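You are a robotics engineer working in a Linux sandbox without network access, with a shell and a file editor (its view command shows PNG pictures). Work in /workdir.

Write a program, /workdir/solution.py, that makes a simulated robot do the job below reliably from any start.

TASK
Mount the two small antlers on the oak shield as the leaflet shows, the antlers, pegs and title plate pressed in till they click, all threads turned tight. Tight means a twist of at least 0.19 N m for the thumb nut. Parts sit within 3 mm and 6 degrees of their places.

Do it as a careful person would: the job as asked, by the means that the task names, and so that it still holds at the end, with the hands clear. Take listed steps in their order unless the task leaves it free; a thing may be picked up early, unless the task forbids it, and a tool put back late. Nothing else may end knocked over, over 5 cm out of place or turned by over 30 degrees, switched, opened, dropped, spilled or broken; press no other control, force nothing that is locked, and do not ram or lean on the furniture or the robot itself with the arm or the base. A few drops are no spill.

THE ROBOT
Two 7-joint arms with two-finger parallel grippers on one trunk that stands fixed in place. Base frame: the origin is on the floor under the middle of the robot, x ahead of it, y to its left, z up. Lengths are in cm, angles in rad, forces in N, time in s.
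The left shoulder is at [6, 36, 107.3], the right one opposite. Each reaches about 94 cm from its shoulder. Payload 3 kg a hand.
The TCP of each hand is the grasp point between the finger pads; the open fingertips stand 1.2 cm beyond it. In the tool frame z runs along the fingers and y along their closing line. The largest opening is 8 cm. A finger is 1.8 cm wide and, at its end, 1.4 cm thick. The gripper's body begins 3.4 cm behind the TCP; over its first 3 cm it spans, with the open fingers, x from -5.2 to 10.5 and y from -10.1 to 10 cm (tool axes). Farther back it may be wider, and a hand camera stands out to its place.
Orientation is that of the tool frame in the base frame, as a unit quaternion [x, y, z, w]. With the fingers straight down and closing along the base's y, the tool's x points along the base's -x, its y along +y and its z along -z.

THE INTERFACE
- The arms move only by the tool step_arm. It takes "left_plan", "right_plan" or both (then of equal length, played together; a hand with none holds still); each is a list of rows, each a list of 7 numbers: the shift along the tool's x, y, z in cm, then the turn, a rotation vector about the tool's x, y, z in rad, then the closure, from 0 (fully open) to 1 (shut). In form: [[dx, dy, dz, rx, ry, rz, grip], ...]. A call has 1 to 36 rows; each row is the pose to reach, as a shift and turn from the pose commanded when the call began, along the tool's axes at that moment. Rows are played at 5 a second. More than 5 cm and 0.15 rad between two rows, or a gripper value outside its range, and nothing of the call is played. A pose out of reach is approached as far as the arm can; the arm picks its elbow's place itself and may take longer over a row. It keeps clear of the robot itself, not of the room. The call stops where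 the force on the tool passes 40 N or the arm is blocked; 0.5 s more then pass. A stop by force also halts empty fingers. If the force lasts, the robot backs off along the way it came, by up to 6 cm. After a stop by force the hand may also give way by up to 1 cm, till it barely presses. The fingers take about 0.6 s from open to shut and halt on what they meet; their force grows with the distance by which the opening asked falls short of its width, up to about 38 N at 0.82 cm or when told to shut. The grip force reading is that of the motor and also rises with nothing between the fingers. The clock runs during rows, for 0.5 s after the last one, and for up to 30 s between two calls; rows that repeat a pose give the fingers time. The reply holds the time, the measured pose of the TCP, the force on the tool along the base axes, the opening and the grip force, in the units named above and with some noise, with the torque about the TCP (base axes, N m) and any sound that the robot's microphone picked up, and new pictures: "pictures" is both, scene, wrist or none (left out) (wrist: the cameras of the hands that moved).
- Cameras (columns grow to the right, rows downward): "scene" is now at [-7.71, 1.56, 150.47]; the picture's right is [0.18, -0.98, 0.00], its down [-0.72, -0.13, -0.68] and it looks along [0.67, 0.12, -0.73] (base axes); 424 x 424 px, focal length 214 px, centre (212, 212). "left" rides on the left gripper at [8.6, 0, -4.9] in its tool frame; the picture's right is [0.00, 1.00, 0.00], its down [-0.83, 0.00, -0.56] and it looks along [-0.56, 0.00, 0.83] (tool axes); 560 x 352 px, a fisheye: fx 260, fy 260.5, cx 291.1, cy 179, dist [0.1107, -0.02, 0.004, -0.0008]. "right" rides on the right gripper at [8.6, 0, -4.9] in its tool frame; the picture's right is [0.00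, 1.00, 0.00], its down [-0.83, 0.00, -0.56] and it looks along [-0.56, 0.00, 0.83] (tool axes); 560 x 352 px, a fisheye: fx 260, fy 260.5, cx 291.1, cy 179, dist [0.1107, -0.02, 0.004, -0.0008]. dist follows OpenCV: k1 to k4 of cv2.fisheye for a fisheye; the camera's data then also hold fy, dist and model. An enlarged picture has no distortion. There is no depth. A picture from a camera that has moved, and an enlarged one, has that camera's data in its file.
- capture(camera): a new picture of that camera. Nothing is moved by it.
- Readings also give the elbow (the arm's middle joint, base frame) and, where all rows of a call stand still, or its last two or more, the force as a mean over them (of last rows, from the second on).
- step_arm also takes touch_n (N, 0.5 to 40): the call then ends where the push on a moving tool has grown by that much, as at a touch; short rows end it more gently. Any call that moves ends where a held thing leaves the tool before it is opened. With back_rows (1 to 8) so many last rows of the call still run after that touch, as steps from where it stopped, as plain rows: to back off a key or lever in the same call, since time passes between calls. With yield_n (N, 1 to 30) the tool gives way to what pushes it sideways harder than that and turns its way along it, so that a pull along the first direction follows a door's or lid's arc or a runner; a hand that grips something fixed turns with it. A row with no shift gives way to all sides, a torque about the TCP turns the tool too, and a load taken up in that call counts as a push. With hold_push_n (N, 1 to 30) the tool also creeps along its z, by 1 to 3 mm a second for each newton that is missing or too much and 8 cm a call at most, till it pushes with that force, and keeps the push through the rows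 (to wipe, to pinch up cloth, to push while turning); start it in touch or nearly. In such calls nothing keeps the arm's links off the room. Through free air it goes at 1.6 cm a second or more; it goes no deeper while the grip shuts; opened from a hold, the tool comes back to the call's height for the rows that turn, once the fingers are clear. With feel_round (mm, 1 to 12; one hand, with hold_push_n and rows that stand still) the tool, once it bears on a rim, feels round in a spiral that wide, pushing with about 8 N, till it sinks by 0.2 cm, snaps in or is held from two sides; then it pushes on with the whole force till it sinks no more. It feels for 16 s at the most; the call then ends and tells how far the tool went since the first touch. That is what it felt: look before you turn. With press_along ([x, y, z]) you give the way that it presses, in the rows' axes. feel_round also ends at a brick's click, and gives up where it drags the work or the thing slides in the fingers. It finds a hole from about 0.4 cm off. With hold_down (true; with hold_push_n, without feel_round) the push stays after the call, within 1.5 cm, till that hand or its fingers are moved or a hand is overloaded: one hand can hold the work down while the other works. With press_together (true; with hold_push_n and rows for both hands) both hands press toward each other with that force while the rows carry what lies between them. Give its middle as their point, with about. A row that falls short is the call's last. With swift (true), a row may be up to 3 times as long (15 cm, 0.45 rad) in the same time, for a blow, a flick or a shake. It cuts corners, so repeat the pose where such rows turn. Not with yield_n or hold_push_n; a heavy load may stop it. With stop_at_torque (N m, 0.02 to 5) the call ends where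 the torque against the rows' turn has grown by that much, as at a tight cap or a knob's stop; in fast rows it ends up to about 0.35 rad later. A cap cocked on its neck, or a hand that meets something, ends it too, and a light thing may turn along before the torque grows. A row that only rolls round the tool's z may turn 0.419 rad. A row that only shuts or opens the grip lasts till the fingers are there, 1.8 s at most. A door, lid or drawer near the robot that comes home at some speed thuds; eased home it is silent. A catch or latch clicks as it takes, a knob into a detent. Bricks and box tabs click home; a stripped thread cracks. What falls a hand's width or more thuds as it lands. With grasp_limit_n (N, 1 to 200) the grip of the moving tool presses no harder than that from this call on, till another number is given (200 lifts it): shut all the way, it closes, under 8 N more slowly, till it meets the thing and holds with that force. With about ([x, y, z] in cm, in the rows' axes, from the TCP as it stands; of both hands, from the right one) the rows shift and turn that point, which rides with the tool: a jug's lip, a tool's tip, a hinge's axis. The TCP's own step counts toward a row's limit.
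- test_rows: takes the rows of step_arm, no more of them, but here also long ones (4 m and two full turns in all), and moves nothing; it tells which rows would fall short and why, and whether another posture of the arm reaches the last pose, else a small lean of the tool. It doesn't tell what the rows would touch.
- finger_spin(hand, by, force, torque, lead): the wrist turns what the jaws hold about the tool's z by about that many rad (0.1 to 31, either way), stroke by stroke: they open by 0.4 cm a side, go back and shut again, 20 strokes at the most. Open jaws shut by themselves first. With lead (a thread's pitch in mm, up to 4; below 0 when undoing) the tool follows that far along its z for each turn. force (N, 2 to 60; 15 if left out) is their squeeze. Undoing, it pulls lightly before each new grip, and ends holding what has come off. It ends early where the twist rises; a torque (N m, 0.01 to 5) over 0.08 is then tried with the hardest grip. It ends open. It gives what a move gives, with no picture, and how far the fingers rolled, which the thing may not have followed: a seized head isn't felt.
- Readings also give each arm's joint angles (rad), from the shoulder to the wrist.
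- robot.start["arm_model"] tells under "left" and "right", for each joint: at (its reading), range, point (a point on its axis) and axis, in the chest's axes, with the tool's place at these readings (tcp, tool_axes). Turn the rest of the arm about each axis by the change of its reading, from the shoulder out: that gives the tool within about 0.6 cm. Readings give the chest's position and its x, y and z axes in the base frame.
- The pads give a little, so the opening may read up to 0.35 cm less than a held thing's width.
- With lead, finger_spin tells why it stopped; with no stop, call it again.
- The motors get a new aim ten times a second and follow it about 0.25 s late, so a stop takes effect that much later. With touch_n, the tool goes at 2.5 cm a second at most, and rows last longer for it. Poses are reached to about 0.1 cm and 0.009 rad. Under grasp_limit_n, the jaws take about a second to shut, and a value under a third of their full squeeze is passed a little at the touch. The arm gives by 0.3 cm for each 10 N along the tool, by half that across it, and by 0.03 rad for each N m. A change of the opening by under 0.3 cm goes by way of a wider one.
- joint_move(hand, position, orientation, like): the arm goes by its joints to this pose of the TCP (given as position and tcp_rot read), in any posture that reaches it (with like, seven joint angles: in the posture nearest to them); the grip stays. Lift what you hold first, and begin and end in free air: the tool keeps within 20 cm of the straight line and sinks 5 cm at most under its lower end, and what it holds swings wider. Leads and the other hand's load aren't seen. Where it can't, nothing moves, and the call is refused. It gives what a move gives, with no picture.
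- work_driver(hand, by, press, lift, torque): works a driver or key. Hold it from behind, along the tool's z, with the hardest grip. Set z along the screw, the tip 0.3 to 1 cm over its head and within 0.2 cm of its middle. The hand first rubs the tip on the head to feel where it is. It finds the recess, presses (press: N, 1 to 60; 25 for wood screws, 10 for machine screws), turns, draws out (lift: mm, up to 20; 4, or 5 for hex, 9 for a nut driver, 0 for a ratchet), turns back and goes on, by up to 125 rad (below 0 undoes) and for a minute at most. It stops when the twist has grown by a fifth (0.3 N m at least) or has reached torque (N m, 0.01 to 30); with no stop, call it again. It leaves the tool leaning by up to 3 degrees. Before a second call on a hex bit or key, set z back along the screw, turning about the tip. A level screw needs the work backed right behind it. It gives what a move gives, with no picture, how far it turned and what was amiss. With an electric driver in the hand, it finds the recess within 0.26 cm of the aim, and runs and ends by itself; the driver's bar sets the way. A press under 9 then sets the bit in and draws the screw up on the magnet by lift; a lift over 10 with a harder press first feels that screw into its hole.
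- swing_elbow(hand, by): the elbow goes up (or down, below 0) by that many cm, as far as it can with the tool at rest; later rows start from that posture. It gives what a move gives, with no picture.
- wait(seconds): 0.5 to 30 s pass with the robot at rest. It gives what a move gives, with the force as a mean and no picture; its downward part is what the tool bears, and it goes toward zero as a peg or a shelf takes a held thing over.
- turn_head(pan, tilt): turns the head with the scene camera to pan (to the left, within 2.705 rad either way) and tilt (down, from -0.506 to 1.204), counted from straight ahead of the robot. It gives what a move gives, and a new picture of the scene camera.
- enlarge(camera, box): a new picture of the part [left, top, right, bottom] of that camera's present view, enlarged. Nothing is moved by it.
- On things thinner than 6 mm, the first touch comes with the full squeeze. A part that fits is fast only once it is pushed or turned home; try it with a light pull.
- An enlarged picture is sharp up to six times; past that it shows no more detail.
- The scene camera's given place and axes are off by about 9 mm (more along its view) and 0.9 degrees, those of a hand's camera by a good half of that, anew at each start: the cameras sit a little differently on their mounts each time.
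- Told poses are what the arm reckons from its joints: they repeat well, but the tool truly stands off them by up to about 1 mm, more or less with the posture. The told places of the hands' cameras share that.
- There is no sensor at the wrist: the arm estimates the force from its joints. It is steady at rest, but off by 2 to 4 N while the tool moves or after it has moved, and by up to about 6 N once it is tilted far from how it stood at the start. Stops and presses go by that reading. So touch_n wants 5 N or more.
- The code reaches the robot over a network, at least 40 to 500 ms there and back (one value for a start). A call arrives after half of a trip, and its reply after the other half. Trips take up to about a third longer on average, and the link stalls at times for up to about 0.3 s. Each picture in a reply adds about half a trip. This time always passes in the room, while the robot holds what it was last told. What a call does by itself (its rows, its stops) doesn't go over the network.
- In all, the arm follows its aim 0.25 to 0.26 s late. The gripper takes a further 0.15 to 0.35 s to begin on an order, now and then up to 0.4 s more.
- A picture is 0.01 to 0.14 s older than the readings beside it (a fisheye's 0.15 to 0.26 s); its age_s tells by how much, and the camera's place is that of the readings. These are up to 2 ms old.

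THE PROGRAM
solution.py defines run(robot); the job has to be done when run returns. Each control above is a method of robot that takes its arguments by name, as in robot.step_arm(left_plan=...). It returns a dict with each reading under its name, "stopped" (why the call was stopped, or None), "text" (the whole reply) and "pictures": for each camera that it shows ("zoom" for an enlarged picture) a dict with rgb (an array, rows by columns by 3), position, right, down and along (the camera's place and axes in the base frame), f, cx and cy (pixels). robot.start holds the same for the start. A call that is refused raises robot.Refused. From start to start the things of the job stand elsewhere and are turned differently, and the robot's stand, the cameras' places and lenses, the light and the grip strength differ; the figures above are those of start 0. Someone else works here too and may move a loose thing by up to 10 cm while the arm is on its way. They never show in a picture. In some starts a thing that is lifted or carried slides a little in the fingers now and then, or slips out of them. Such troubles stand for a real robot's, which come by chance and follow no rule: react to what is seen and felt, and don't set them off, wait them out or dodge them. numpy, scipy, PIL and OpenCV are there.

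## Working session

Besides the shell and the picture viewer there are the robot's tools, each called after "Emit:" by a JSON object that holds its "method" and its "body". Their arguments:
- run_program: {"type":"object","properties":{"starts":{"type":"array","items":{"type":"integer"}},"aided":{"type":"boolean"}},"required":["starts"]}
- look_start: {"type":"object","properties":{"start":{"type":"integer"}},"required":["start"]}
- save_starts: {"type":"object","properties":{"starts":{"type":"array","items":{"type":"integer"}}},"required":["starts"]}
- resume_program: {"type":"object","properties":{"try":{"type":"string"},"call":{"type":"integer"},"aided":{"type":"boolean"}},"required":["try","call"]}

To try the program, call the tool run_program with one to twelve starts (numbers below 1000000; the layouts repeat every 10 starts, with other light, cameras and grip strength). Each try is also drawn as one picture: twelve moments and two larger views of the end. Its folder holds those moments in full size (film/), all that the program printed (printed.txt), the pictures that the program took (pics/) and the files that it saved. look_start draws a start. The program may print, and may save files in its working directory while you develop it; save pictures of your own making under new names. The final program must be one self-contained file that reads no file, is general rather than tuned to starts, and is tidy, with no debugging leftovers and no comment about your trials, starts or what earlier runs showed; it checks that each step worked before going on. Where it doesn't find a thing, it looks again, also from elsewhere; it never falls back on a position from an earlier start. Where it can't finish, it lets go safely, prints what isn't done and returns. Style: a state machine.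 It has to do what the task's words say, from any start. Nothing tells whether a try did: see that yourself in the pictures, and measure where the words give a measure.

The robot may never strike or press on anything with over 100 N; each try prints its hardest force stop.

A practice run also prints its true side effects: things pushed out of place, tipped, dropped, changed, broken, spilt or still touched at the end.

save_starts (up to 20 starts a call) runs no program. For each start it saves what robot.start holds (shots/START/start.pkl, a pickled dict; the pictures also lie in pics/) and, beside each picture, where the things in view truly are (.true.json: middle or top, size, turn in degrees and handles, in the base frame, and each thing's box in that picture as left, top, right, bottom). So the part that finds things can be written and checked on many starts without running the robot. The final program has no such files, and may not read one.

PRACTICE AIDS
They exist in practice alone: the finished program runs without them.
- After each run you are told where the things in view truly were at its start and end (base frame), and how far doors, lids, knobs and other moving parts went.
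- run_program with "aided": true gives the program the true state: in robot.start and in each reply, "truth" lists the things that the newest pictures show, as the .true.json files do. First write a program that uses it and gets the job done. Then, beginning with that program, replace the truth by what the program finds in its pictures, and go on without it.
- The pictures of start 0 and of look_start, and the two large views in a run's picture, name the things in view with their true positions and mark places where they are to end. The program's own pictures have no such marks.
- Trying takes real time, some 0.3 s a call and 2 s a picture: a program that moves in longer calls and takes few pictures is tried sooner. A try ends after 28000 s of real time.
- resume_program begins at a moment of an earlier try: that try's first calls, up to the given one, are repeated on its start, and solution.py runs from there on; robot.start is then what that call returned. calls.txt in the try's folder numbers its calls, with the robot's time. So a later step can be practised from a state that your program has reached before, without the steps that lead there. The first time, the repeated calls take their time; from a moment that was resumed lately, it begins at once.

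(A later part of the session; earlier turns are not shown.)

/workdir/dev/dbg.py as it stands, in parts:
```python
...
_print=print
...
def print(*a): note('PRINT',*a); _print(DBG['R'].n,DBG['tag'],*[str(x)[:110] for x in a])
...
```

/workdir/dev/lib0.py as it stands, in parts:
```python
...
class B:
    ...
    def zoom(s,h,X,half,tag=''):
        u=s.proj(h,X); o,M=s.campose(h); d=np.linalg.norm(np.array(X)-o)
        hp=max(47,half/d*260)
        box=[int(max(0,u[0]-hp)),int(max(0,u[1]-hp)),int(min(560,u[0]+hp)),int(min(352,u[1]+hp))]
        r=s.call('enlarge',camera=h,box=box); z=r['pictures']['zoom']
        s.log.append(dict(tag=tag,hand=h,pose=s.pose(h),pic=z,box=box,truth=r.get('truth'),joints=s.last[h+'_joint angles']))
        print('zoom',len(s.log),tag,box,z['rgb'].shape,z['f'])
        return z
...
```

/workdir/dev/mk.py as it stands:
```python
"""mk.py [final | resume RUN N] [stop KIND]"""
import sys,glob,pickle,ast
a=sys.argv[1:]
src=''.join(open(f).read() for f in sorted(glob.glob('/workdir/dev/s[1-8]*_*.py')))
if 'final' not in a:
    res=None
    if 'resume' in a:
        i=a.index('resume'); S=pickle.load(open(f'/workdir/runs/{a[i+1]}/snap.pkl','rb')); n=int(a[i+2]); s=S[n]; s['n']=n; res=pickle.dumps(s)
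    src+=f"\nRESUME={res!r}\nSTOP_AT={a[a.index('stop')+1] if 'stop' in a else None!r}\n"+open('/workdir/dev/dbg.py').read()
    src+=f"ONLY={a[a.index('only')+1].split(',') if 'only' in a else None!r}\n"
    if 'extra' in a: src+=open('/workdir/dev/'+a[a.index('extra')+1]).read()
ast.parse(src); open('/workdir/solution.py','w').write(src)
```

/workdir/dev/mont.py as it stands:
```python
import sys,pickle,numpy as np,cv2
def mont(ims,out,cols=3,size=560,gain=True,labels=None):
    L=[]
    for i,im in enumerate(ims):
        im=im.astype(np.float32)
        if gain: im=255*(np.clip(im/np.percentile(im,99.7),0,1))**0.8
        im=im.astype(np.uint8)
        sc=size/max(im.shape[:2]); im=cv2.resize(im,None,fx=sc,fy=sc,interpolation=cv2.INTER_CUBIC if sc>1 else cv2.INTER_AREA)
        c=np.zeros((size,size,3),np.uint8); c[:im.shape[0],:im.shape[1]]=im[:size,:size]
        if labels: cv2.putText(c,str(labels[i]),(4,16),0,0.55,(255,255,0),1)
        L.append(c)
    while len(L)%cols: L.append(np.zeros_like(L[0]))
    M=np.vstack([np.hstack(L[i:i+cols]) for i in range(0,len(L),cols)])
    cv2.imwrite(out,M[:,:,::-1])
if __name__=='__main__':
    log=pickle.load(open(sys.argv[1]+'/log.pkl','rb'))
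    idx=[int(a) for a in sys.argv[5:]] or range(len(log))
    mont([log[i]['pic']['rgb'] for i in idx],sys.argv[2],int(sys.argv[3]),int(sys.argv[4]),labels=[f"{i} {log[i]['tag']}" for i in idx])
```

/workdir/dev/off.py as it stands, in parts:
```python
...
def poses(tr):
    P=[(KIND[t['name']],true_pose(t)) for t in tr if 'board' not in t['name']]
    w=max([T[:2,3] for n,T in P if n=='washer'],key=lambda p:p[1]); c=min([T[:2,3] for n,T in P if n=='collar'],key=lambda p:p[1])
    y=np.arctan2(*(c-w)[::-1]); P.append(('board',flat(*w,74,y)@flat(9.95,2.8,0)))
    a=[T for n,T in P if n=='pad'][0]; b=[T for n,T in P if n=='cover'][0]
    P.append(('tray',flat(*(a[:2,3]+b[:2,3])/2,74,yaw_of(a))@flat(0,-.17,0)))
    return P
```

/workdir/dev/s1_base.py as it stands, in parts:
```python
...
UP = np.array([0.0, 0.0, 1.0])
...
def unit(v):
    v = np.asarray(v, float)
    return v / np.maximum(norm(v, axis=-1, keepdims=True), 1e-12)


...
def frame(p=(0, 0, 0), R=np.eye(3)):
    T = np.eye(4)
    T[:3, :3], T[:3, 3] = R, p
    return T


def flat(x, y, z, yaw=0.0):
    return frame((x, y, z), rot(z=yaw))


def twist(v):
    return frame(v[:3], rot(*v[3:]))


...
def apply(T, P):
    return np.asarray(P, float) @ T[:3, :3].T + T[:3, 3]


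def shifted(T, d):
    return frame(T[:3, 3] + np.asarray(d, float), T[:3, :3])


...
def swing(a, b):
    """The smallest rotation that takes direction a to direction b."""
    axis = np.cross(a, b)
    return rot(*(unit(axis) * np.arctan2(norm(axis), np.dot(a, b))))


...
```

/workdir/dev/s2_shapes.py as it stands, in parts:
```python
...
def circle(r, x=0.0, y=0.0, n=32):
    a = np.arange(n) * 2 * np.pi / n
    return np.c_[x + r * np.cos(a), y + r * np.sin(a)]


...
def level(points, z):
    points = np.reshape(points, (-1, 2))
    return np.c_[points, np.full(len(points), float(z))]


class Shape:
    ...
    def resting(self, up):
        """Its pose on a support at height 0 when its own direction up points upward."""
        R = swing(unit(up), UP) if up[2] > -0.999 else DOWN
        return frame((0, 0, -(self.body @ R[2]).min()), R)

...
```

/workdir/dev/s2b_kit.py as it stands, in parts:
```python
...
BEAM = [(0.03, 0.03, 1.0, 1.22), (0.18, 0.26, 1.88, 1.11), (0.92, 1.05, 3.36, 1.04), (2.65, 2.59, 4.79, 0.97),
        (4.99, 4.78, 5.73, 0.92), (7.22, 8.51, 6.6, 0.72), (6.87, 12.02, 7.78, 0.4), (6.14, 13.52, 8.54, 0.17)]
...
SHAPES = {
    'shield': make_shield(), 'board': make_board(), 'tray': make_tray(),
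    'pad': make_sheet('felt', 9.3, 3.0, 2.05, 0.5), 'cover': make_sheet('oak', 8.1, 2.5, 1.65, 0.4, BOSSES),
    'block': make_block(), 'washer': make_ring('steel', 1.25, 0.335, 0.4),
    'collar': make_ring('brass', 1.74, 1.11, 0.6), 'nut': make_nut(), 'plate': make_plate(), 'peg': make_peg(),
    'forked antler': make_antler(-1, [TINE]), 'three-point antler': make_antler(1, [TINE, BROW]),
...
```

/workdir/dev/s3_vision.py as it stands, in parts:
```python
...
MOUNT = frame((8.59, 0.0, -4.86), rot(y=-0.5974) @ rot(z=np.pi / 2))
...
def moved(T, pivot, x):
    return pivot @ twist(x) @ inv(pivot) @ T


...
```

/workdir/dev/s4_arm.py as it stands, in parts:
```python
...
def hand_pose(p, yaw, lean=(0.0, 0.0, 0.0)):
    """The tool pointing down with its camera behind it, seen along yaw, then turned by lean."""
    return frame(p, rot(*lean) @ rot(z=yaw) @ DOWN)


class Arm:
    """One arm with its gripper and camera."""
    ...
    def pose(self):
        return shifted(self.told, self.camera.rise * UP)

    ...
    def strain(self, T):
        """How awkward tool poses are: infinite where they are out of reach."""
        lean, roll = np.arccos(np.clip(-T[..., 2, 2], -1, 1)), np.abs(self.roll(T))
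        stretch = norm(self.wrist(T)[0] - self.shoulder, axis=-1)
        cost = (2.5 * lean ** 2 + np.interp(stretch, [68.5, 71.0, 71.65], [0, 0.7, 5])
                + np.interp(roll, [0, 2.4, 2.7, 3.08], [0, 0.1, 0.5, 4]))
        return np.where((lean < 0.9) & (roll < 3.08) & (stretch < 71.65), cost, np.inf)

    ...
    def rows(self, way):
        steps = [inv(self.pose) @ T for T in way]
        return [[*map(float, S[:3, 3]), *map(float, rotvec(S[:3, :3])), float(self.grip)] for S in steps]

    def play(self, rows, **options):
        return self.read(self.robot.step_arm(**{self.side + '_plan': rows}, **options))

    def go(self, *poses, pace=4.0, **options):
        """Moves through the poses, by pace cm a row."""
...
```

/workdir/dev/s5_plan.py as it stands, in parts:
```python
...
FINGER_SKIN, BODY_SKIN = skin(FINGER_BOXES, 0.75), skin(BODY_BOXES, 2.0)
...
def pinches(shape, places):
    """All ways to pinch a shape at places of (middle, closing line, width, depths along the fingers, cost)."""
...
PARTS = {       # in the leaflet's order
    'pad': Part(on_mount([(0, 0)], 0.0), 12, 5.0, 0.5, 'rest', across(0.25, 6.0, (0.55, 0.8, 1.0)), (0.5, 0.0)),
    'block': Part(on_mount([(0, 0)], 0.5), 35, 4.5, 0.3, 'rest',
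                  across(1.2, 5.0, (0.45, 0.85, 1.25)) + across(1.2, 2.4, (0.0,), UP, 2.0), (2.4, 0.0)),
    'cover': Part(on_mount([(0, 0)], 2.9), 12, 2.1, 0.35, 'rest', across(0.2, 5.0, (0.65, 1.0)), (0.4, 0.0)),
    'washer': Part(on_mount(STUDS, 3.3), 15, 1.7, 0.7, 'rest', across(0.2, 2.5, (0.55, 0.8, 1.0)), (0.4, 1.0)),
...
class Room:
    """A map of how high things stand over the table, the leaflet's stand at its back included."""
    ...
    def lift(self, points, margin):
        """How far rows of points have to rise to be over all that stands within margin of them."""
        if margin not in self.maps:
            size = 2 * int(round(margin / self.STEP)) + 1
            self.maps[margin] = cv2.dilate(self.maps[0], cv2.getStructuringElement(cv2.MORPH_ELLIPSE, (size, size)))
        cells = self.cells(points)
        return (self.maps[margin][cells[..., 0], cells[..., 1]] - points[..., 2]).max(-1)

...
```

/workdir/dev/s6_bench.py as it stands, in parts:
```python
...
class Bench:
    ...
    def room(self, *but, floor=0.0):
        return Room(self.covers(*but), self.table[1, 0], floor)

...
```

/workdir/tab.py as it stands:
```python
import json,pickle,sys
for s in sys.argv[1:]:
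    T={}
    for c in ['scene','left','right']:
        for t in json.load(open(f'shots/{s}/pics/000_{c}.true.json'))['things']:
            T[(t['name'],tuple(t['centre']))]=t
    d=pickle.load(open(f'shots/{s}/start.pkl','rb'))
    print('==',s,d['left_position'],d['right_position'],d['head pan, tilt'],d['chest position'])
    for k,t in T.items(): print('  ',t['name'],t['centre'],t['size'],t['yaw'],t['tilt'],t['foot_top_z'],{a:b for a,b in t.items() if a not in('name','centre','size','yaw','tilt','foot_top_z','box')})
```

```bash
cd /workdir/dev; cat > t11.py <<'E'
from off import *
import time
def ap(side,ss):
    spline = CubicSpline(np.arange(len(BEAM)), np.array(BEAM) * [side, 1, 1, 1])
    for s in ss:
        square = swing(UP, unit(spline(s, 1)[:3]))
        for angle in np.radians(np.arange(0, 180, 10)):
            yield spline(s)[:3], square @ [np.cos(angle), np.sin(angle), 0], 2 * spline(s)[3], (0.55,), s
ups={'U':(0.305,-0.657,0.69),'D':(0.68,-0.6,0.43),'Dt':(0.85,-0.47,0.22),'A':(0.39,0.165,-0.905),'C':(-0.05,0.55,-0.83),'B':(-0.74,0.67,-0.03)}
for kind,side in (('forked antler',-1),('three-point antler',1)):
    sh=SHAPES[kind]; t=time.time(); G=pinches(sh,list(ap(side,(0.7,1.0,1.3,1.5,1.75,2.2,2.6,3.0,3.5,4,4.5,5)))); print(kind,len(G.costs),round(time.time()-t,1),{s:int((G.costs==s).sum()) for s in np.unique(G.costs)})
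    L={}
    def leans(T,room,w=0.7):
        H=T@G.poses; lean=np.arccos(np.clip(-H[:,2,2],-1,1)); ok=lean<1.3
        opening=G.widths[:,None]+w*(FINGER_SKIN[:,1]>0.7); finger=FINGER_SKIN+opening[...,None]*[0,.5,0]
        R,at=H[:,:3,:3].transpose(0,2,1),H[:,None,:3,3]
        f=np.concatenate([finger,finger*[1,-1,1]],1)@R+at; b=BODY_SKIN@R+at
        l=np.maximum(room.lift(f,0.2)+.07,room.lift(b,.8)+.3)
        return np.where(l<=0,lean,9)
    bare=Room([],999)
    for n,u in ups.items(): L[n]=leans(flat(75,20,74)@sh.resting(np.array(u)*[side,1,1]),bare,1.1)
    S=flat(75,20,74); cov=[(SHAPES['shield'],S)]+[(SHAPES[k],S@T) for k,p in PARTS.items() for T in p.seats if 'antler' not in k or (side>0 and k[0]=='f')]
    L['seat']=leans(S@PARTS[kind].seats[0],Room(cov,999))
    for a in ups:
        out=[]
        for b in L:
            m=np.maximum(L[a],L[b]); m=np.where((G.costs<=1.8)|(b!='seat'),m,9); k=m.argmin(); out.append(f"{b}:{np.degrees(m[k]):.0f}(s{G.costs[k]},{(m<0.9).sum()})" if m[k]<9 else f'{b}:-')
        print(a,' '.join(out))
    for s in np.unique(G.costs)[:6]:
        c=np.where(G.costs==s,L['U']**2+L['seat']**2,999); k=c.argmin(); print('  s',s,'U',np.degrees(L['U'][k]).round(),'seat',np.degrees(L['seat'][k]).round(),'z',G.poses[k][:3,2],'y',G.poses[k][:3,1],'x',G.poses[k][:3,0],'n',(np.maximum(L['U'],L['seat'])[G.costs==s]<.9).sum())
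E
python3 t11.py; cd ..; for i in 0 1 2 3 4 5 6 7 8 9; do python3 tab.py $i | grep -i 'shield\|antler' | tr '\n' ' ' | cut -c1-260; echo; done
```

```text
forked antler 5712 1.6 {np.float64(0.7): 16, np.float64(1.0): 206, np.float64(1.3): 458, np.float64(1.5): 714, np.float64(1.75): 738, np.float64(2.2): 648, np.float64(2.6): 562, np.float64(3.0): 516, np.float64(3.5): 504, np.float64(4.0): 280, np.float64(4.5): 348, np.float64(5.0): 722}
U U:2(s2.2,1649) D:14(s5.0,943) Dt:22(s2.2,566) A:- C:- B:- seat:30(s1.75,6)
D U:14(s5.0,943) D:1(s3.5,1492) Dt:9(s4.0,1105) A:- C:- B:- seat:-
Dt U:22(s2.2,566) D:9(s4.0,1105) Dt:0(s2.6,1440) A:- C:- B:- seat:-
A U:- D:- Dt:- A:5(s5.0,185) C:17(s5.0,64) B:- seat:-
C U:- D:- Dt:- A:17(s5.0,64) C:3(s5.0,108) B:- seat:-
B U:- D:- Dt:- A:- C:- B:4(s1.5,117) seat:60(s1.5,0)
  s 0.7 U 32.0 seat 516.0 z [-0.046  0.308 -0.95 ] y [0.934 0.351 0.069] x [-0.355  0.884  0.304] n 0
  s 1.0 U 12.0 seat 516.0 z [ 0.178  0.558 -0.81 ] y [0.97  0.04  0.241] x [-0.167  0.829  0.534] n 0
  s 1.3 U 3.0 seat 516.0 z [ 0.348  0.667 -0.659] y [-0.917  0.095 -0.388] x [ 0.196 -0.739 -0.644] n 0
  s 1.5 U 5.0 seat 516.0 z [ 0.229  0.678 -0.698] y [0.917 0.09  0.388] x [-0.326  0.729  0.602] n 0
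  s 1.75 U 33.0 seat 14.0 z [ 0.039  0.237 -0.971] y [0.822 0.545 0.166] x [-0.568  0.804  0.174] n 6
  s 2.2 U 25.0 seat 22.0 z [ 0.247  0.29  -0.924] y [0.808 0.464 0.362] x [-0.534  0.837  0.12 ] n 34
three-point antler 4598 1.6 {np.float64(0.7): 22, np.float64(1.0): 180, np.float64(1.3): 458, np.float64(1.5): 648, np.float64(1.75): 702, np.float64(2.2): 378, np.float64(2.6): 212, np.float64(3.0): 218, np.float64(3.5): 436, np.float64(4.0): 272, np.float64(4.5): 348, np.float64(5.0): 724}
U U:2(s1.75,1309) D:14(s5.0,859) Dt:22(s2.2,570) A:- C:- B:- seat:30(s1.75,6)
D U:14(s5.0,859) D:1(s3.5,1409) Dt:9(s4.0,1110) A:- C:- B:- seat:-
Dt U:22(s2.2,570) D:9(s4.0,1110) Dt:0(s2.6,1446) A:- C:- B:- seat:-
A U:- D:- Dt:- A:5(s5.0,187) C:17(s5.0,64) B:- seat:-
C U:- D:- Dt:- A:17(s5.0,64) C:3(s5.0,108) B:- seat:-
B U:- D:- Dt:- A:- C:- B:4(s1.5,88) seat:-
  s 0.7 U 30.0 seat 516.0 z [ 0.077  0.384 -0.92 ] y [-0.934  0.351  0.069] x [-0.349 -0.854 -0.385] n 0
  s 1.0 U 18.0 seat 516.0 z [-0.034  0.572 -0.82 ] y [-0.962  0.204  0.182] x [-0.271 -0.795 -0.543] n 0
  s 1.3 U 3.0 seat 516.0 z [-0.348  0.667 -0.659] y [ 0.917  0.095 -0.388] x [0.196 0.739 0.644] n 0
  s 1.5 U 4.0 seat 516.0 z [-0.234  0.667 -0.707] y [ 0.917 -0.09  -0.388] x [0.322 0.739 0.591] n 0
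  s 1.75 U 33.0 seat 14.0 z [-0.039  0.237 -0.971] y [-0.822  0.545  0.166] x [-0.568 -0.804 -0.174] n 6
  s 2.2 U 2.0 seat 516.0 z [-0.322  0.676 -0.663] y [ 0.789 -0.196 -0.582] x [0.524 0.71  0.47 ] n 0
   oak shield [70.1, 26.6, 77.5] [23.0, 25.0, 7.0] 88.0 0 [74.0, 81.0] {}    forked antler [91.3, 53.3, 74.9] [9.5, 15.4, 10.6] -172.0 47 [64.7, 85.1] {}    three-point antler [87.3, -5.3, 74.8] [9.5, 15.3, 10.6] -8.0 47 [64.7, 85.0] {} 

   oak shield [81.3, 17.2, 77.5] [23.0, 25.0, 7.0] -87.0 0 [74.0, 81.0] {}    forked antler [91.3, 43.3, 74.9] [9.5, 15.4, 10.6] -172.0 47 [64.7, 85.1] {}    three-point antler [87.3, -15.3, 74.8] [9.5, 15.3, 10.6] -8.0 47 [64.7, 85.0] {} 

   oak shield [71.6, 24.2, 77.5] [23.0, 25.0, 7.0] -85.0 0 [74.0, 81.0] {}    forked antler [91.3, 53.3, 74.9] [9.5, 15.4, 10.6] -172.0 47 [64.7, 85.1] {}    three-point antler [87.3, -5.3, 74.8] [9.5, 15.3, 10.6] -8.0 47 [64.7, 85.0] {} 

   oak shield [71.6, 29.3, 77.5] [23.0, 25.0, 7.0] -92.0 0 [74.0, 81.0] {}    forked antler [91.3, 53.3, 74.9] [9.5, 15.4, 10.6] -172.0 47 [64.7, 85.1] {}    three-point antler [87.3, -5.3, 74.8] [9.5, 15.3, 10.6] -8.0 47 [64.7, 85.0] {} 

   oak shield [75.2, 22.8, 77.5] [23.0, 25.0, 7.0] 173.0 0 [74.0, 81.0] {}    forked antler [91.3, 48.3, 74.9] [9.5, 15.4, 10.6] -172.0 47 [64.7, 85.1] {}    three-point antler [87.3, -10.3, 74.8] [9.5, 15.3, 10.6] -8.0 47 [64.7, 85.0] {} 

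   oak shield [74.5, 17.2, 77.5] [23.0, 25.0, 7.0] -90.0 0 [74.0, 81.0] {}    forked antler [91.3, 43.3, 74.9] [9.5, 15.4, 10.6] -172.0 47 [64.7, 85.1] {}    three-point antler [87.3, -15.3, 74.8] [9.5, 15.3, 10.6] -8.0 47 [64.7, 85.0] {} 

   oak shield [73.2, 21.3, 77.5] [23.0, 25.0, 7.0] -90.0 0 [74.0, 81.0] {}    forked antler [91.3, 48.3, 74.9] [9.5, 15.4, 10.6] -172.0 47 [64.7, 85.1] {}    three-point antler [87.3, -10.3, 74.8] [9.5, 15.3, 10.6] -8.0 47 [64.7, 85.0] {} 

   oak shield [69.8, 19.1, 77.5] [23.0, 25.0, 7.0] -87.0 0 [74.0, 81.0] {}    forked antler [91.3, 43.3, 74.9] [9.5, 15.4, 10.6] -172.0 47 [64.7, 85.1] {}    three-point antler [87.3, -15.3, 74.8] [9.5, 15.3, 10.6] -8.0 47 [64.7, 85.0] {} 

   oak shield [77.3, 18.0, 77.5] [23.0, 25.0, 7.0] -94.0 0 [74.0, 81.0] {}    forked antler [91.3, 43.3, 74.9] [9.5, 15.4, 10.6] -172.0 47 [64.7, 85.1] {}    three-point antler [87.3, -15.3, 74.8] [9.5, 15.3, 10.6] -8.0 47 [64.7, 85.0] {} 

   oak shield [79.9, 21.0, 77.5] [23.0, 25.0, 7.0] 85.0 0 [74.0, 81.0] {}    forked antler [91.3, 48.3, 74.9] [9.5, 15.4, 10.6] -172.0 47 [64.7, 85.1] {}    three-point antler [87.3, -10.3, 74.8] [9.5, 15.3, 10.6] -8.0 47 [64.7, 85.0] {} 
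```

```bash
cd /workdir/dev; cat > x2.py <<'E'

def run(robot):
    arm=Arm(robot,'left',robot.start); arm.grip=1.0
    def show(tag,r):
        _print(tag,np.array(r['left_position']),'w',r['left_width'],'F',r['left_contact_force'],'t',r['time'],[l[:150] for l in r['text'].split('\n') if not l.startswith(('left_','right_','chest','head','time','left joints','right joints','taken'))])
        c=robot.capture(camera='left'); _print('     ',[(t['centre'],t['yaw'],t['tilt'],t['foot_top_z']) for t in c['truth'] if t['name'].startswith(('forked','oak'))])
    down=[float(v) for v in -arm.pose[2,:3]]
    show('still',arm.play(arm.rows([arm.pose]*10),hold_push_n=16,press_along=down))
    for r in (0.15,0.3):
        if arm.clicked: break
        P=arm.pose
        show(f'rock {r}',arm.play(arm.rows([shifted(P,p) for p in level(circle(r,n=12),0)]+[shifted(P,[r,0,0]),P]),hold_push_n=16,press_along=down))
E
python3 mk.py extra x2.py
```

```text
(no output)
```

Emit:
{"method": "resume_program", "body": {"try": "018_start23", "call": 93, "aided": true}}

```text
start 23: the program ran to its end; ended at 193 s after 6 calls; force stops 0; side effects: mount fork is still touched; picture: runs/020_start23/film.png
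truly, at the start (base frame, cm): oak shield middle [71.6, 29.3, 77.5], turned -92.0 degrees; backing pad middle [60.1, 55.2, 75.8], turned -81.0 degrees; walnut block middle [78.3, 61.0, 75.7], turned 86.0 degrees; leather cover middle [69.0, 56.6, 75.8], turned -81.0 degrees; thick washer middle [63.2, 7.9, 76.5], turned 177.0 degrees; thick washer middle [63.0, 2.1, 76.5], turned 177.0 degrees; brass collar middle [62.7, -4.6, 76.6], turned 177.0 degrees; brass collar middle [62.3, -11.4, 76.6], turned 177.0 degrees; thumb nut middle [75.9, -5.6, 74.8], turned -81.0 degrees; thumb nut middle [56.0, -7.4, 74.8], turned 151.0 degrees; forked antler middle [91.3, 53.3, 74.9], turned -172.0 degrees; three-point antler middle [87.3, -5.3, 74.8], turned -8.0 degrees; title plate middle [90.2, 13.6, 74.8], turned -47.0 degrees; hanging peg middle [62.9, 13.7, 76.9], turned -108.0 degrees; hanging peg middle [55.4, 23.2, 76.9], turned 119.0 degrees; hanging peg middle [76.4, 13.9, 76.9], turned 106.0 degrees
truly, at the end (base frame, cm): oak shield middle [71.6, 29.3, 77.5], turned -92.0 degrees; backing pad middle [77.1, 29.1, 76.2], turned -92.0 degrees; walnut block middle [77.2, 29.0, 78.2], turned 88.0 degrees; leather cover middle [69.0, 56.6, 75.8], turned -81.0 degrees; thick washer middle [63.2, 7.9, 76.5], turned 177.0 degrees; thick washer middle [63.0, 2.1, 76.5], turned 177.0 degrees; brass collar middle [62.7, -4.6, 76.6], turned 177.0 degrees; brass collar middle [62.3, -11.4, 76.6], turned 177.0 degrees; thumb nut middle [75.9, -5.6, 74.8], turned -81.0 degrees; thumb nut middle [56.0, -7.4, 74.8], turned 151.0 degrees; forked antler middle [83.4, 34.8, 83.2], turned -88.0 degrees; three-point antler middle [87.3, -5.3, 74.8], turned -8.0 degrees; title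 plate middle [90.2, 13.6, 74.8], turned -47.0 degrees; hanging peg middle [62.9, 13.7, 76.9], turned -108.0 degrees; hanging peg middle [55.4, 23.2, 76.9], turned 119.0 degrees; hanging peg middle [76.4, 13.9, 76.9], turned 106.0 degrees
still [77.28 31.62 82.97] w 2.19 F [-2.1, -0.9, 15.4] t 185.6 []
      [([71.6, 29.3, 77.5], -92.0, 0, [74.0, 81.0]), ([83.4, 34.8, 83.1], -88.0, 2, [77.5, 88.7])]
rock 0.15 [77.31 31.61 82.96] w 2.19 F [-1.6, 0.5, 13.9] t 189.3 []
      [([71.6, 29.3, 77.5], -92.0, 0, [74.0, 81.0]), ([83.4, 34.8, 83.2], -88.0, 1, [77.7, 88.6])]
rock 0.3 [77.32 31.61 82.95] w 2.19 F [-2.1, 0.2, 14.4] t 193.0 []
      [([71.6, 29.3, 77.5], -92.0, 0, [74.0, 81.0]), ([83.4, 34.8, 83.2], -88.0, 1, [77.7, 88.6])]
```

```bash
cd /workdir/dev; cat > x2.py <<'E'

def run(robot):
    arm=Arm(robot,'left',robot.start); arm.grip=1.0
    def show(tag,r):
        _print(tag,np.array(r['left_position']),'w',r['left_width'],'F',r['left_contact_force'],'t',r['time'],[l[:150] for l in r['text'].split('\n') if not l.startswith(('left_','right_','chest','head','time','left joints','right joints','taken'))])
        c=robot.capture(camera='left'); _print('     ',[(t['centre'],t['yaw'],t['tilt'],t['foot_top_z']) for t in c['truth'] if t['name'].startswith(('forked','walnut'))])
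    down=[float(v) for v in -arm.pose[2,:3]]
    piv=frame([77.15,31.3,80])
    show('still',arm.play(arm.rows([arm.pose]*10),hold_push_n=16,press_along=down))
    for r in (-0.04,-0.04,-0.04):
        if arm.clicked: break
        P=arm.pose
        show(f'turn {r}',arm.play(arm.rows([moved(P,piv,[0,0,0,0,0,r*k/5]) for k in (1,2,3,4,5,5,5)]),hold_push_n=16,press_along=down))
    if not arm.clicked: show('hard',arm.play(arm.rows([arm.pose]*10),hold_push_n=28,press_along=down))
E
python3 mk.py extra x2.py; cd ..; grep -h "block" runs/017_start20/trace.txt | head -5; grep -n "heard" runs/018_start2[1-6]/trace.txt runs/017_start20/trace.txt | cut -c1-200
```

```text
  41       multi block m0.97 s1.00 [78.87 53.02 74.04] [-0.  0.  1.] 92
  41       multi block m0.97 s1.00 [78.87 53.02 74.04] [-0.  0.  1.] 92
  41       multi block m0.53 s1.00 [78.92 51.49 74.01] [ 0.01 -0.    1.  ] 92
  41       multi block m0.61 s1.00 [78.91 52.34 74.01] [-0.  0.  1.] 92
  45       fit block m0.97 s1.00 d [ 0.12 -0.02  0.01] [ 0.2 -0.3  0. ] err [0.1  0.   0.12] tilt 0.3/0
runs/018_start21/trace.txt:216: 163     l {'hold_push_n': 8.0, 'feel_round': 3.0} [81.71 20.95 82.84] w 2.3 F [1.9 1.3 4.4] Tz -0.26 the left tool went since the first touch: [-0.04, 0.11, -1.99] | he
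runs/018_start21/trace.txt:266: 202     l {'touch_n': 20} [80.37 15.3  83.02] w 2.22 F [-3.7 -1.4 14.6] Tz 0.05 heard: snap
runs/018_start22/trace.txt:118:  69     l {} [78.63 50.18 84.15] w 0.0 F [ 1.4 -0.6 -0.8] Tz -0.04 heard: thud | stopped in row 10 (left hand): the held thing left the tool; cp is now the measured one
runs/017_start20/trace.txt:475: 318     l {'hold_push_n': 8.0, 'feel_round': 4.0} [69.15 25.   77.23] w 7.11 F [ 0.8 -0.6  0.2] Tz -0.06 the left tool went since the first touch: [0.1, -0.07, -1.2] | 
runs/017_start20/trace.txt:480: 320     l {} [69.18 24.99 79.22] w 7.11 F [-0.2  1.1  0.6] Tz -0.16 heard: pop
runs/017_start20/trace.txt:552: 369     l {'touch_n': 28} [69.15 25.09 77.69] w 0.0 F [-12.    2.5  24.4] Tz 0.09 heard: snap
runs/017_start20/trace.txt:574: 386     l {'hold_push_n': 8.0, 'feel_round': 4.0} [72.02 18.41 79.69] w 2.24 F [ 1.5  0.7 -0.4] Tz 0.19 the left tool went since the first touch: [-0.45, 0.03, -0.69] |
runs/017_start20/trace.txt:580: 388     l {} [80.55 35.03 81.56] w 2.24 F [-0.8 -0.2 -1.9] Tz 0.03 heard: pop
runs/017_start20/trace.txt:674: 448     l {'touch_n': 27} [80.99 34.54 79.41] w 2.29 F [-3.3  0.2 26.6] Tz 0.07 heard: snap
runs/017_start20/trace.txt:714: 477     l {'touch_n': 27} [72.92 43.87 78.98] w 2.26 F [-5.8 -1.1 30.2] Tz -0.01 heard: snap
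```

Emit:
{"method": "resume_program", "body": {"try": "018_start23", "call": 93, "aided": true}}

```text
start 23: the program ran to its end; ended at 196 s after 10 calls; force stops 0; side effects: mount fork is still touched; picture: runs/021_start23/film.png
truly, at the start (base frame, cm): oak shield middle [71.6, 29.3, 77.5], turned -92.0 degrees; backing pad middle [60.1, 55.2, 75.8], turned -81.0 degrees; walnut block middle [78.3, 61.0, 75.7], turned 86.0 degrees; leather cover middle [69.0, 56.6, 75.8], turned -81.0 degrees; thick washer middle [63.2, 7.9, 76.5], turned 177.0 degrees; thick washer middle [63.0, 2.1, 76.5], turned 177.0 degrees; brass collar middle [62.7, -4.6, 76.6], turned 177.0 degrees; brass collar middle [62.3, -11.4, 76.6], turned 177.0 degrees; thumb nut middle [75.9, -5.6, 74.8], turned -81.0 degrees; thumb nut middle [56.0, -7.4, 74.8], turned 151.0 degrees; forked antler middle [91.3, 53.3, 74.9], turned -172.0 degrees; three-point antler middle [87.3, -5.3, 74.8], turned -8.0 degrees; title plate middle [90.2, 13.6, 74.8], turned -47.0 degrees; hanging peg middle [62.9, 13.7, 76.9], turned -108.0 degrees; hanging peg middle [55.4, 23.2, 76.9], turned 119.0 degrees; hanging peg middle [76.4, 13.9, 76.9], turned 106.0 degrees
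truly, at the end (base frame, cm): oak shield middle [71.6, 29.3, 77.5], turned -92.0 degrees; backing pad middle [77.1, 29.1, 76.2], turned -92.0 degrees; walnut block middle [77.2, 29.0, 78.2], turned 88.0 degrees; leather cover middle [69.0, 56.6, 75.8], turned -81.0 degrees; thick washer middle [63.2, 7.9, 76.5], turned 177.0 degrees; thick washer middle [63.0, 2.1, 76.5], turned 177.0 degrees; brass collar middle [62.7, -4.6, 76.6], turned 177.0 degrees; brass collar middle [62.3, -11.4, 76.6], turned 177.0 degrees; thumb nut middle [75.9, -5.6, 74.8], turned -81.0 degrees; thumb nut middle [56.0, -7.4, 74.8], turned 151.0 degrees; forked antler middle [83.7, 34.1, 83.2], turned -94.0 degrees; three-point antler middle [87.3, -5.3, 74.8], turned -8.0 degrees; title plate middle [90.2, 13.6, 74.8], turned -47.0 degrees; hanging peg middle [62.9, 13.7, 76.9], turned -108.0 degrees; hanging peg middle [55.4, 23.2, 76.9], turned 119.0 degrees; hanging peg middle [76.4, 13.9, 76.9], turned 106.0 degrees
still [77.29 31.65 82.96] w 2.19 F [-5.3, -1.1, 16.7] t 185.6 []
      [([77.1, 29.0, 78.2], 89.0, 0, [76.5, 80.0]), ([83.4, 34.8, 83.0], -88.0, 2, [77.4, 88.7])]
turn -0.04 [77.32 31.66 82.96] w 2.19 F [-3.2, 1.0, 15.5] t 187.9 []
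      [([77.1, 29.0, 78.2], 88.0, 0, [76.5, 80.0]), ([83.5, 34.6, 83.0], -90.0, 2, [77.4, 88.7])]
turn -0.04 [77.32 31.65 82.95] w 2.19 F [-1.4, 0.8, 15.2] t 190.2 []
      [([77.1, 29.0, 78.2], 88.0, 0, [76.5, 80.0]), ([83.7, 34.3, 83.1], -92.0, 2, [77.5, 88.7])]
turn -0.04 [77.33 31.65 82.95] w 2.19 F [-0.4, -1.4, 14.3] t 192.4 []
      [([77.1, 29.0, 78.2], 88.0, 0, [76.5, 80.0]), ([83.7, 34.1, 83.1], -94.0, 1, [77.6, 88.6])]
hard [77.34 31.65 82.93] w 2.19 F [-5.0, -2.4, 27.3] t 195.3 []
      [([77.2, 29.0, 78.2], 88.0, 0, [76.5, 80.0]), ([83.7, 34.1, 83.2], -94.0, 1, [77.8, 88.6])]
```

```bash
cd /workdir/dev; cat > x2.py <<'E'

def run(robot):
    arm=Arm(robot,'left',robot.start); arm.grip=1.0
    def show(tag,r):
        _print(tag,np.array(r['left_position']),'w',r['left_width'],'F',r['left_contact_force'],'t',r['time'],[l[:150] for l in r['text'].split('\n') if not l.startswith(('left_','right_','chest','head','time','left joints','right joints','taken'))])
        c=robot.capture(camera='left'); _print('     ',[(t['centre'],t['yaw'],t['tilt'],t['foot_top_z']) for t in c['truth'] if t['name'].startswith(('forked','walnut','oak'))])
    down=[float(v) for v in -arm.pose[2,:3]]
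    for f in (6,10,14,20,28):
        if not arm.clicked: show(f'push {f}',arm.play(arm.rows([arm.pose]*8),hold_push_n=f,press_along=down))
E
python3 mk.py extra x2.py; ls ../pics | head -80
```

```text
a.png
b.png
c.png
maps.png
```

Emit:
{"method": "resume_program", "body": {"try": "018_start24", "call": 99, "aided": true}}

```text
start 24: the program ran to its end; ended at 199 s after 4 calls; force stops 0; side effects: mount fork is still touched; picture: runs/022_start24/film.png
truly, at the start (base frame, cm): oak shield middle [75.2, 22.7, 77.5], turned 173.0 degrees; backing pad middle [58.6, 48.5, 75.8], turned -90.0 degrees; walnut block middle [76.7, 48.4, 75.7], turned -99.0 degrees; leather cover middle [67.6, 48.5, 75.8], turned -90.0 degrees; thick washer middle [63.5, 3.2, 76.5], turned 179.0 degrees; thick washer middle [63.4, -2.6, 76.5], turned 179.0 degrees; brass collar middle [63.2, -9.3, 76.6], turned 179.0 degrees; brass collar middle [63.1, -16.1, 76.6], turned 179.0 degrees; thumb nut middle [93.3, 24.7, 74.8], turned -96.0 degrees; thumb nut middle [76.3, -11.5, 74.8], turned -134.0 degrees; forked antler middle [91.3, 48.3, 74.9], turned -172.0 degrees; three-point antler middle [87.3, -10.3, 74.8], turned -8.0 degrees; title plate middle [68.9, -14.7, 75.6], turned -91.0 degrees; hanging peg middle [92.8, 12.1, 76.9], turned -25.0 degrees; hanging peg middle [55.4, -4.8, 76.9], turned 154.0 degrees; hanging peg middle [61.4, -22.8, 76.9], turned -119.0 degrees
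truly, at the end (base frame, cm): oak shield middle [75.2, 22.7, 77.5], turned 173.0 degrees; backing pad middle [74.6, 17.2, 76.2], turned -7.0 degrees; walnut block middle [74.6, 17.2, 78.2], turned 173.0 degrees; leather cover middle [67.6, 48.5, 75.8], turned -90.0 degrees; thick washer middle [63.5, 3.2, 76.5], turned 179.0 degrees; thick washer middle [63.4, -2.6, 76.5], turned 179.0 degrees; brass collar middle [63.2, -9.3, 76.6], turned 179.0 degrees; brass collar middle [63.1, -16.1, 76.6], turned 179.0 degrees; thumb nut middle [93.3, 24.7, 74.8], turned -96.0 degrees; thumb nut middle [76.3, -11.5, 74.8], turned -134.0 degrees; forked antler middle [79.3, 10.4, 83.3], turned 173.0 degrees; three-point antler middle [87.3, -10.3, 74.8], turned -8.0 degrees; title plate middle [68.9, -14.7, 75.6], turned -91.0 degrees; hanging peg middle [92.8, 12.1, 76.9], turned -25.0 degrees; hanging peg middle [55.4, -4.8, 76.9], turned 154.0 degrees; hanging peg middle [61.4, -22.8, 76.9], turned -119.0 degrees
push 6 [77.24 16.73 83.06] w 2.17 F [-1.4, -1.6, 6.1] t 196.1 []
      [([75.2, 22.7, 77.5], 173.0, 0, [74.0, 81.0]), ([74.6, 17.2, 78.2], 173.0, 0, [76.5, 80.0]), ([79.3, 10.4, 83.3], 173.0, 0, [78.0, 88.7])]
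push 10 [77.22 16.71 82.97] w 2.17 F [-2.3, -0.7, 8.7] t 198.6 ['heard: snap']
      [([75.2, 22.7, 77.5], 173.0, 0, [74.0, 81.0]), ([74.6, 17.2, 78.2], 173.0, 0, [76.5, 80.0]), ([79.3, 10.4, 83.3], 173.0, 0, [78.0, 88.6])]
```

Emit:
{"method": "resume_program", "body": {"try": "018_start26", "call": 115, "aided": true}}

```text
start 26: the program ran to its end; ended at 214 s after 2 calls; force stops 0; side effects: mount fork is still touched; picture: runs/023_start26/film.png
truly, at the start (base frame, cm): oak shield middle [73.2, 21.3, 77.5], turned -90.0 degrees; backing pad middle [59.6, 48.5, 75.8], turned -90.0 degrees; walnut block middle [77.0, 51.2, 75.7], turned -93.0 degrees; leather cover middle [68.6, 48.6, 75.8], turned -90.0 degrees; thick washer middle [63.1, 2.5, 76.5], turned 180.0 degrees; thick washer middle [63.1, -3.3, 76.5], turned 180.0 degrees; brass collar middle [63.1, -10.0, 76.6], turned 180.0 degrees; brass collar middle [63.1, -16.8, 76.6], turned 180.0 degrees; thumb nut middle [90.8, 25.2, 74.8], turned 147.0 degrees; thumb nut middle [76.3, 2.6, 74.8], turned -160.0 degrees; forked antler middle [91.3, 48.3, 74.9], turned -172.0 degrees; three-point antler middle [87.3, -10.3, 74.8], turned -8.0 degrees; title plate middle [68.9, -15.3, 75.6], turned -90.0 degrees; hanging peg middle [56.8, -12.9, 76.9], turned -85.0 degrees; hanging peg middle [57.6, -20.9, 76.9], turned 7.0 degrees; hanging peg middle [76.3, -13.4, 76.9], turned -139.0 degrees
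truly, at the end (base frame, cm): oak shield middle [73.2, 21.3, 77.5], turned -90.0 degrees; backing pad middle [78.6, 21.2, 76.2], turned -90.0 degrees; walnut block middle [78.7, 21.2, 78.3], turned -90.0 degrees; leather cover middle [68.6, 48.6, 75.8], turned -90.0 degrees; thick washer middle [63.1, 2.5, 76.5], turned 180.0 degrees; thick washer middle [63.1, -3.3, 76.5], turned 180.0 degrees; brass collar middle [63.1, -10.0, 76.6], turned 180.0 degrees; brass collar middle [63.1, -16.8, 76.6], turned 180.0 degrees; thumb nut middle [90.8, 25.2, 74.8], turned 147.0 degrees; thumb nut middle [76.3, 2.6, 74.8], turned -160.0 degrees; forked antler middle [84.8, 27.0, 83.3], turned -87.0 degrees; three-point antler middle [87.3, -10.3, 74.8], turned -8.0 degrees; title plate middle [68.9, -15.3, 75.6], turned -90.0 degrees; hanging peg middle [56.8, -12.9, 76.9], turned -85.0 degrees; hanging peg middle [57.6, -20.9, 76.9], turned 7.0 degrees; hanging peg middle [76.3, -13.4, 76.9], turned -139.0 degrees
push 6 [78.91 23.85 82.95] w 2.23 F [-3.6, 2.6, 5.1] t 213.7 ['heard: snap']
      [([73.2, 21.3, 77.5], -90.0, 0, [74.0, 81.0]), ([78.7, 21.2, 78.3], -90.0, 0, [76.5, 80.0]), ([84.8, 27.0, 83.3], -87.0, 0, [77.9, 88.6])]
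```

```bash
cd /workdir/dev; cat > x3.py <<'E'

def run(robot):
    arm=Arm(robot,'left',robot.start)
    tr=robot.start['truth']; b=[t for t in tr if 'block' in t['name']][0]; _print(b)
    c=np.array(b['centre']); yaw=np.radians(b['yaw']); k=0
    def shot(T,box):
        nonlocal k
        if not np.isfinite(arm.strain(T)): _print('skip'); return
        arm.go(shifted(arm.pose,max(0,96-arm.pose[2,3])*UP),shifted(T,max(0,96-T[2,3])*UP),T)
        r=robot.enlarge(camera='left',box=box); cv2.imwrite(f'b{k}.png',r['pictures']['zoom']['rgb'][...,::-1]); k+=1
    for y,p,d in ((0,0,22),(np.pi,0.45,22),(0,-0.55,22),(np.pi,-0.25,22),(np.pi/2,-0.3,22),(-np.pi/2,-0.3,22)):
        T=hand_pose((0,0,0),y)@twist([0,0,0,0,-p,0]); T=shifted(T,c-apply(T@MOUNT,[0,0,d])); shot(T,[171,99,411,259])
    for x in (-13,0,13,26):
        pt=np.array([101,c[1]-30+x,84.]); T=hand_pose((0,0,0),0)@twist([0,0,0,0,0.5,0]); T=shifted(T,pt-apply(T@MOUNT,[0,0,30])); shot(T,[141,69,441,289])
E
python3 mk.py extra x3.py; ls ../runs/00[2-8]*/ | head -60
```

```text
../runs/002_start1/:
pics

../runs/003_start1/:
calls.txt
film
film.png
pics
printed.txt
solution.py

../runs/004_start1/:
calls.txt
film
film.png
log.pkl
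pics
printed.txt
solution.py

../runs/005_start1/:
calls.txt
film
film.png
log.pkl
pics
printed.txt
solution.py

../runs/006_start1/:
calls.txt
film
film.png
log.pkl
pics
printed.txt
solution.py

../runs/007_start7/:
calls.txt
film
film.png
log.pkl
pics
printed.txt
solution.py

../runs/008_start0/:
calls.txt
film
film.png
log.pkl
pics
printed.txt
solution.py
```

Emit:
{"method": "run_program", "body": {"starts": [23], "aided": true}}

```text
start 23: the program ran to its end; ended at 30 s after 11 calls; force stops 0; side effects: none; picture: runs/024_start23/film.png
truly, at the start (base frame, cm): oak shield middle [71.6, 29.3, 77.5], turned -92.0 degrees; backing pad middle [60.1, 55.2, 75.8], turned -81.0 degrees; walnut block middle [78.3, 61.0, 75.7], turned 86.0 degrees; leather cover middle [69.0, 56.6, 75.8], turned -81.0 degrees; thick washer middle [63.2, 7.9, 76.5], turned 177.0 degrees; thick washer middle [63.0, 2.1, 76.5], turned 177.0 degrees; brass collar middle [62.7, -4.6, 76.6], turned 177.0 degrees; brass collar middle [62.3, -11.4, 76.6], turned 177.0 degrees; thumb nut middle [75.9, -5.6, 74.8], turned -81.0 degrees; thumb nut middle [56.0, -7.4, 74.8], turned 151.0 degrees; forked antler middle [91.3, 53.3, 74.9], turned -172.0 degrees; three-point antler middle [87.3, -5.3, 74.8], turned -8.0 degrees; title plate middle [90.2, 13.6, 74.8], turned -47.0 degrees; hanging peg middle [62.9, 13.7, 76.9], turned -108.0 degrees; hanging peg middle [55.4, 23.2, 76.9], turned 119.0 degrees; hanging peg middle [76.4, 13.9, 76.9], turned 106.0 degrees
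truly, at the end (base frame, cm): oak shield middle [71.6, 29.3, 77.5], turned -92.0 degrees; backing pad middle [60.1, 55.2, 75.8], turned -81.0 degrees; walnut block middle [78.3, 61.0, 75.7], turned 86.0 degrees; leather cover middle [69.0, 56.6, 75.8], turned -81.0 degrees; thick washer middle [63.2, 7.9, 76.5], turned 177.0 degrees; thick washer middle [63.0, 2.1, 76.5], turned 177.0 degrees; brass collar middle [62.7, -4.6, 76.6], turned 177.0 degrees; brass collar middle [62.3, -11.4, 76.6], turned 177.0 degrees; thumb nut middle [75.9, -5.6, 74.8], turned -81.0 degrees; thumb nut middle [56.0, -7.4, 74.8], turned 151.0 degrees; forked antler middle [91.3, 53.3, 74.9], turned -172.0 degrees; three-point antler middle [87.3, -5.3, 74.8], turned -8.0 degrees; title plate middle [90.2, 13.6, 74.8], turned -47.0 degrees; hanging peg middle [62.9, 13.7, 76.9], turned -108.0 degrees; hanging peg middle [55.4, 23.2, 76.9], turned 119.0 degrees; hanging peg middle [76.4, 13.9, 76.9], turned 106.0 degrees
{'name': 'walnut block', 'centre': [78.3, 61.0, 75.7], 'size': [16.2, 5.0, 3.5], 'yaw': 86.0, 'tilt': 0, 'foot_top_z': [74.0, 77.5]}
skip
skip
skip
skip
skip
skip
```

```bash
cd /workdir/runs; ls 024_start23 024_start23/pics 003_start1/pics 004_start1/pics | head -80; python3 - <<'E'
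import cv2,glob,numpy as np
fs=sorted(glob.glob('/workdir/runs/024_start23/b*.png')); ims=[cv2.imread(f) for f in fs]; print([i.shape for i in ims])
h=max(i.shape[0] for i in ims); w=max(i.shape[1] for i in ims)
ims=[cv2.copyMakeBorder(i,0,h-i.shape[0],0,w-i.shape[1],0) for i in ims]
cv2.imwrite('/workdir/pics/a.png',np.vstack([np.hstack(ims[i:i+2]) for i in range(0,4,2)]))
E
```

```text
003_start1/pics:
000_left.json
000_left.png
000_right.json
000_right.png
000_scene.json
000_scene.png
001_scene.json
001_scene.png
002_zoom.json
002_zoom.png
003_zoom.json
003_zoom.png
004_zoom.json
004_zoom.png

004_start1/pics:
000_left.json
000_left.png
000_right.json
000_right.png
000_scene.json
000_scene.png
002_zoom.json
002_zoom.png
003_zoom.json
003_zoom.png
005_left.json
005_left.png
006_zoom.json
006_zoom.png
009_zoom.json
009_zoom.png
011_zoom.json
011_zoom.png
013_zoom.json
013_zoom.png
015_zoom.json
015_zoom.png
019_zoom.json
019_zoom.png
021_zoom.json
021_zoom.png
023_zoom.json
023_zoom.png
026_zoom.json
026_zoom.png
028_zoom.json
028_zoom.png
030_zoom.json
030_zoom.png
033_zoom.json
033_zoom.png

024_start23:
b0.png
b1.png
b2.png
b3.png
calls.txt
film
film.png
pics
printed.txt
solution.py

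024_start23/pics:
000_left.json
000_left.png
000_right.json
000_right.png
000_scene.json
000_scene.png
002_zoom.json
002_zoom.png
006_zoom.json
006_zoom.png
011_zoom.json
011_zoom.png
015_zoom.json
[(560, 560, 3), (560, 560, 3), (560, 560, 3), (560, 560, 3)]
```

View /workdir/pics/a.png

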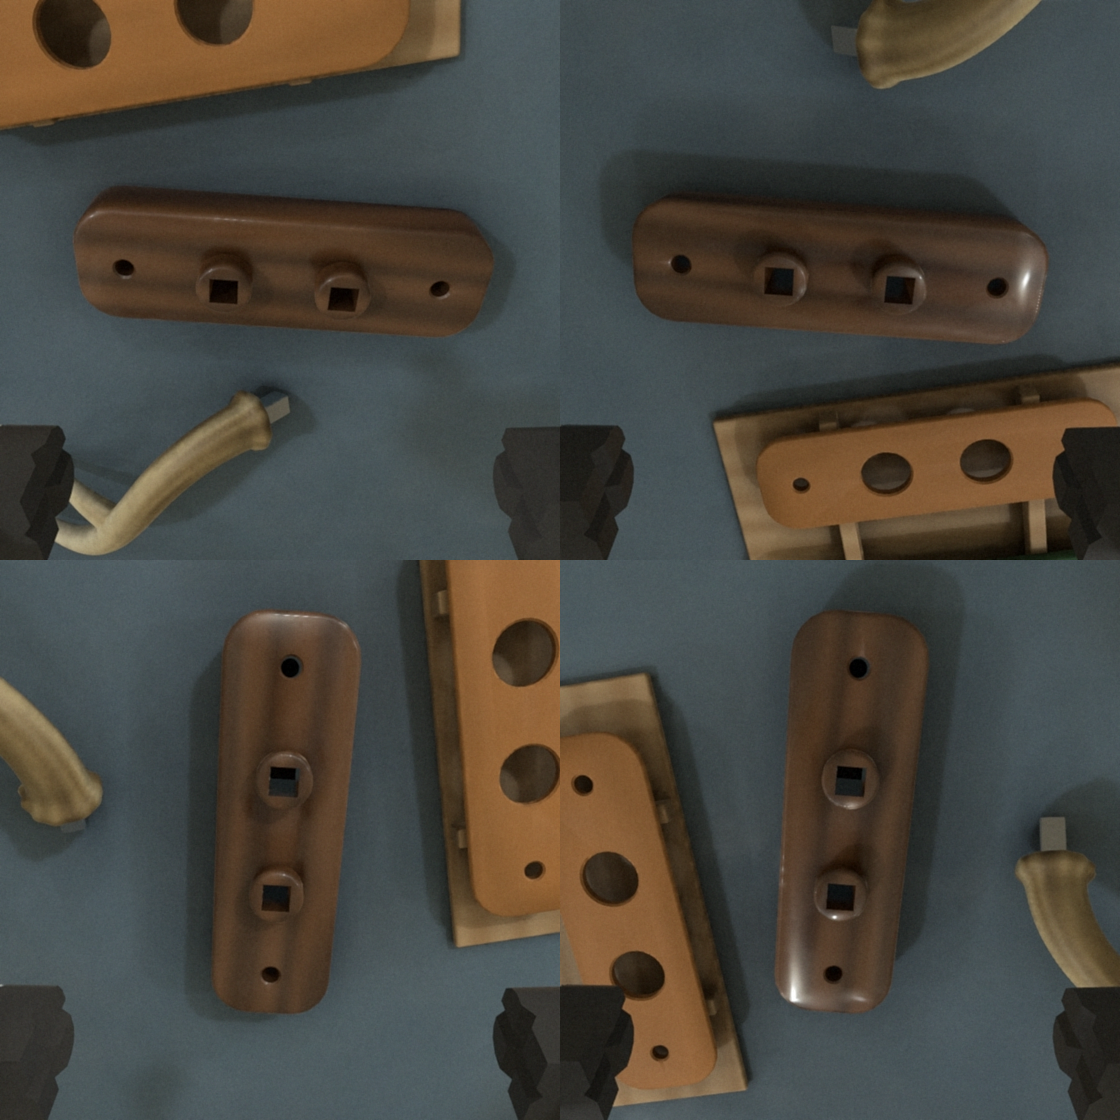

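```bash
cd /workdir/runs; python3 - <<'E'
import cv2,glob,numpy as np
fs=sorted(glob.glob('/workdir/runs/00[345]_start1/pics/*zoom.png')); print(len(fs))
ims=[cv2.resize(cv2.imread(f),(200,200)) for f in fs]
for im,f in zip(ims,fs): cv2.putText(im,f[14:17]+f[-13:-9],(2,14),0,.5,(0,255,255),1)
while len(ims)%8: ims.append(0*ims[0])
cv2.imwrite('/workdir/pics/a.png',np.vstack([np.hstack(ims[i:i+8]) for i in range(0,len(ims),8)]))
E
```

```text
40
```

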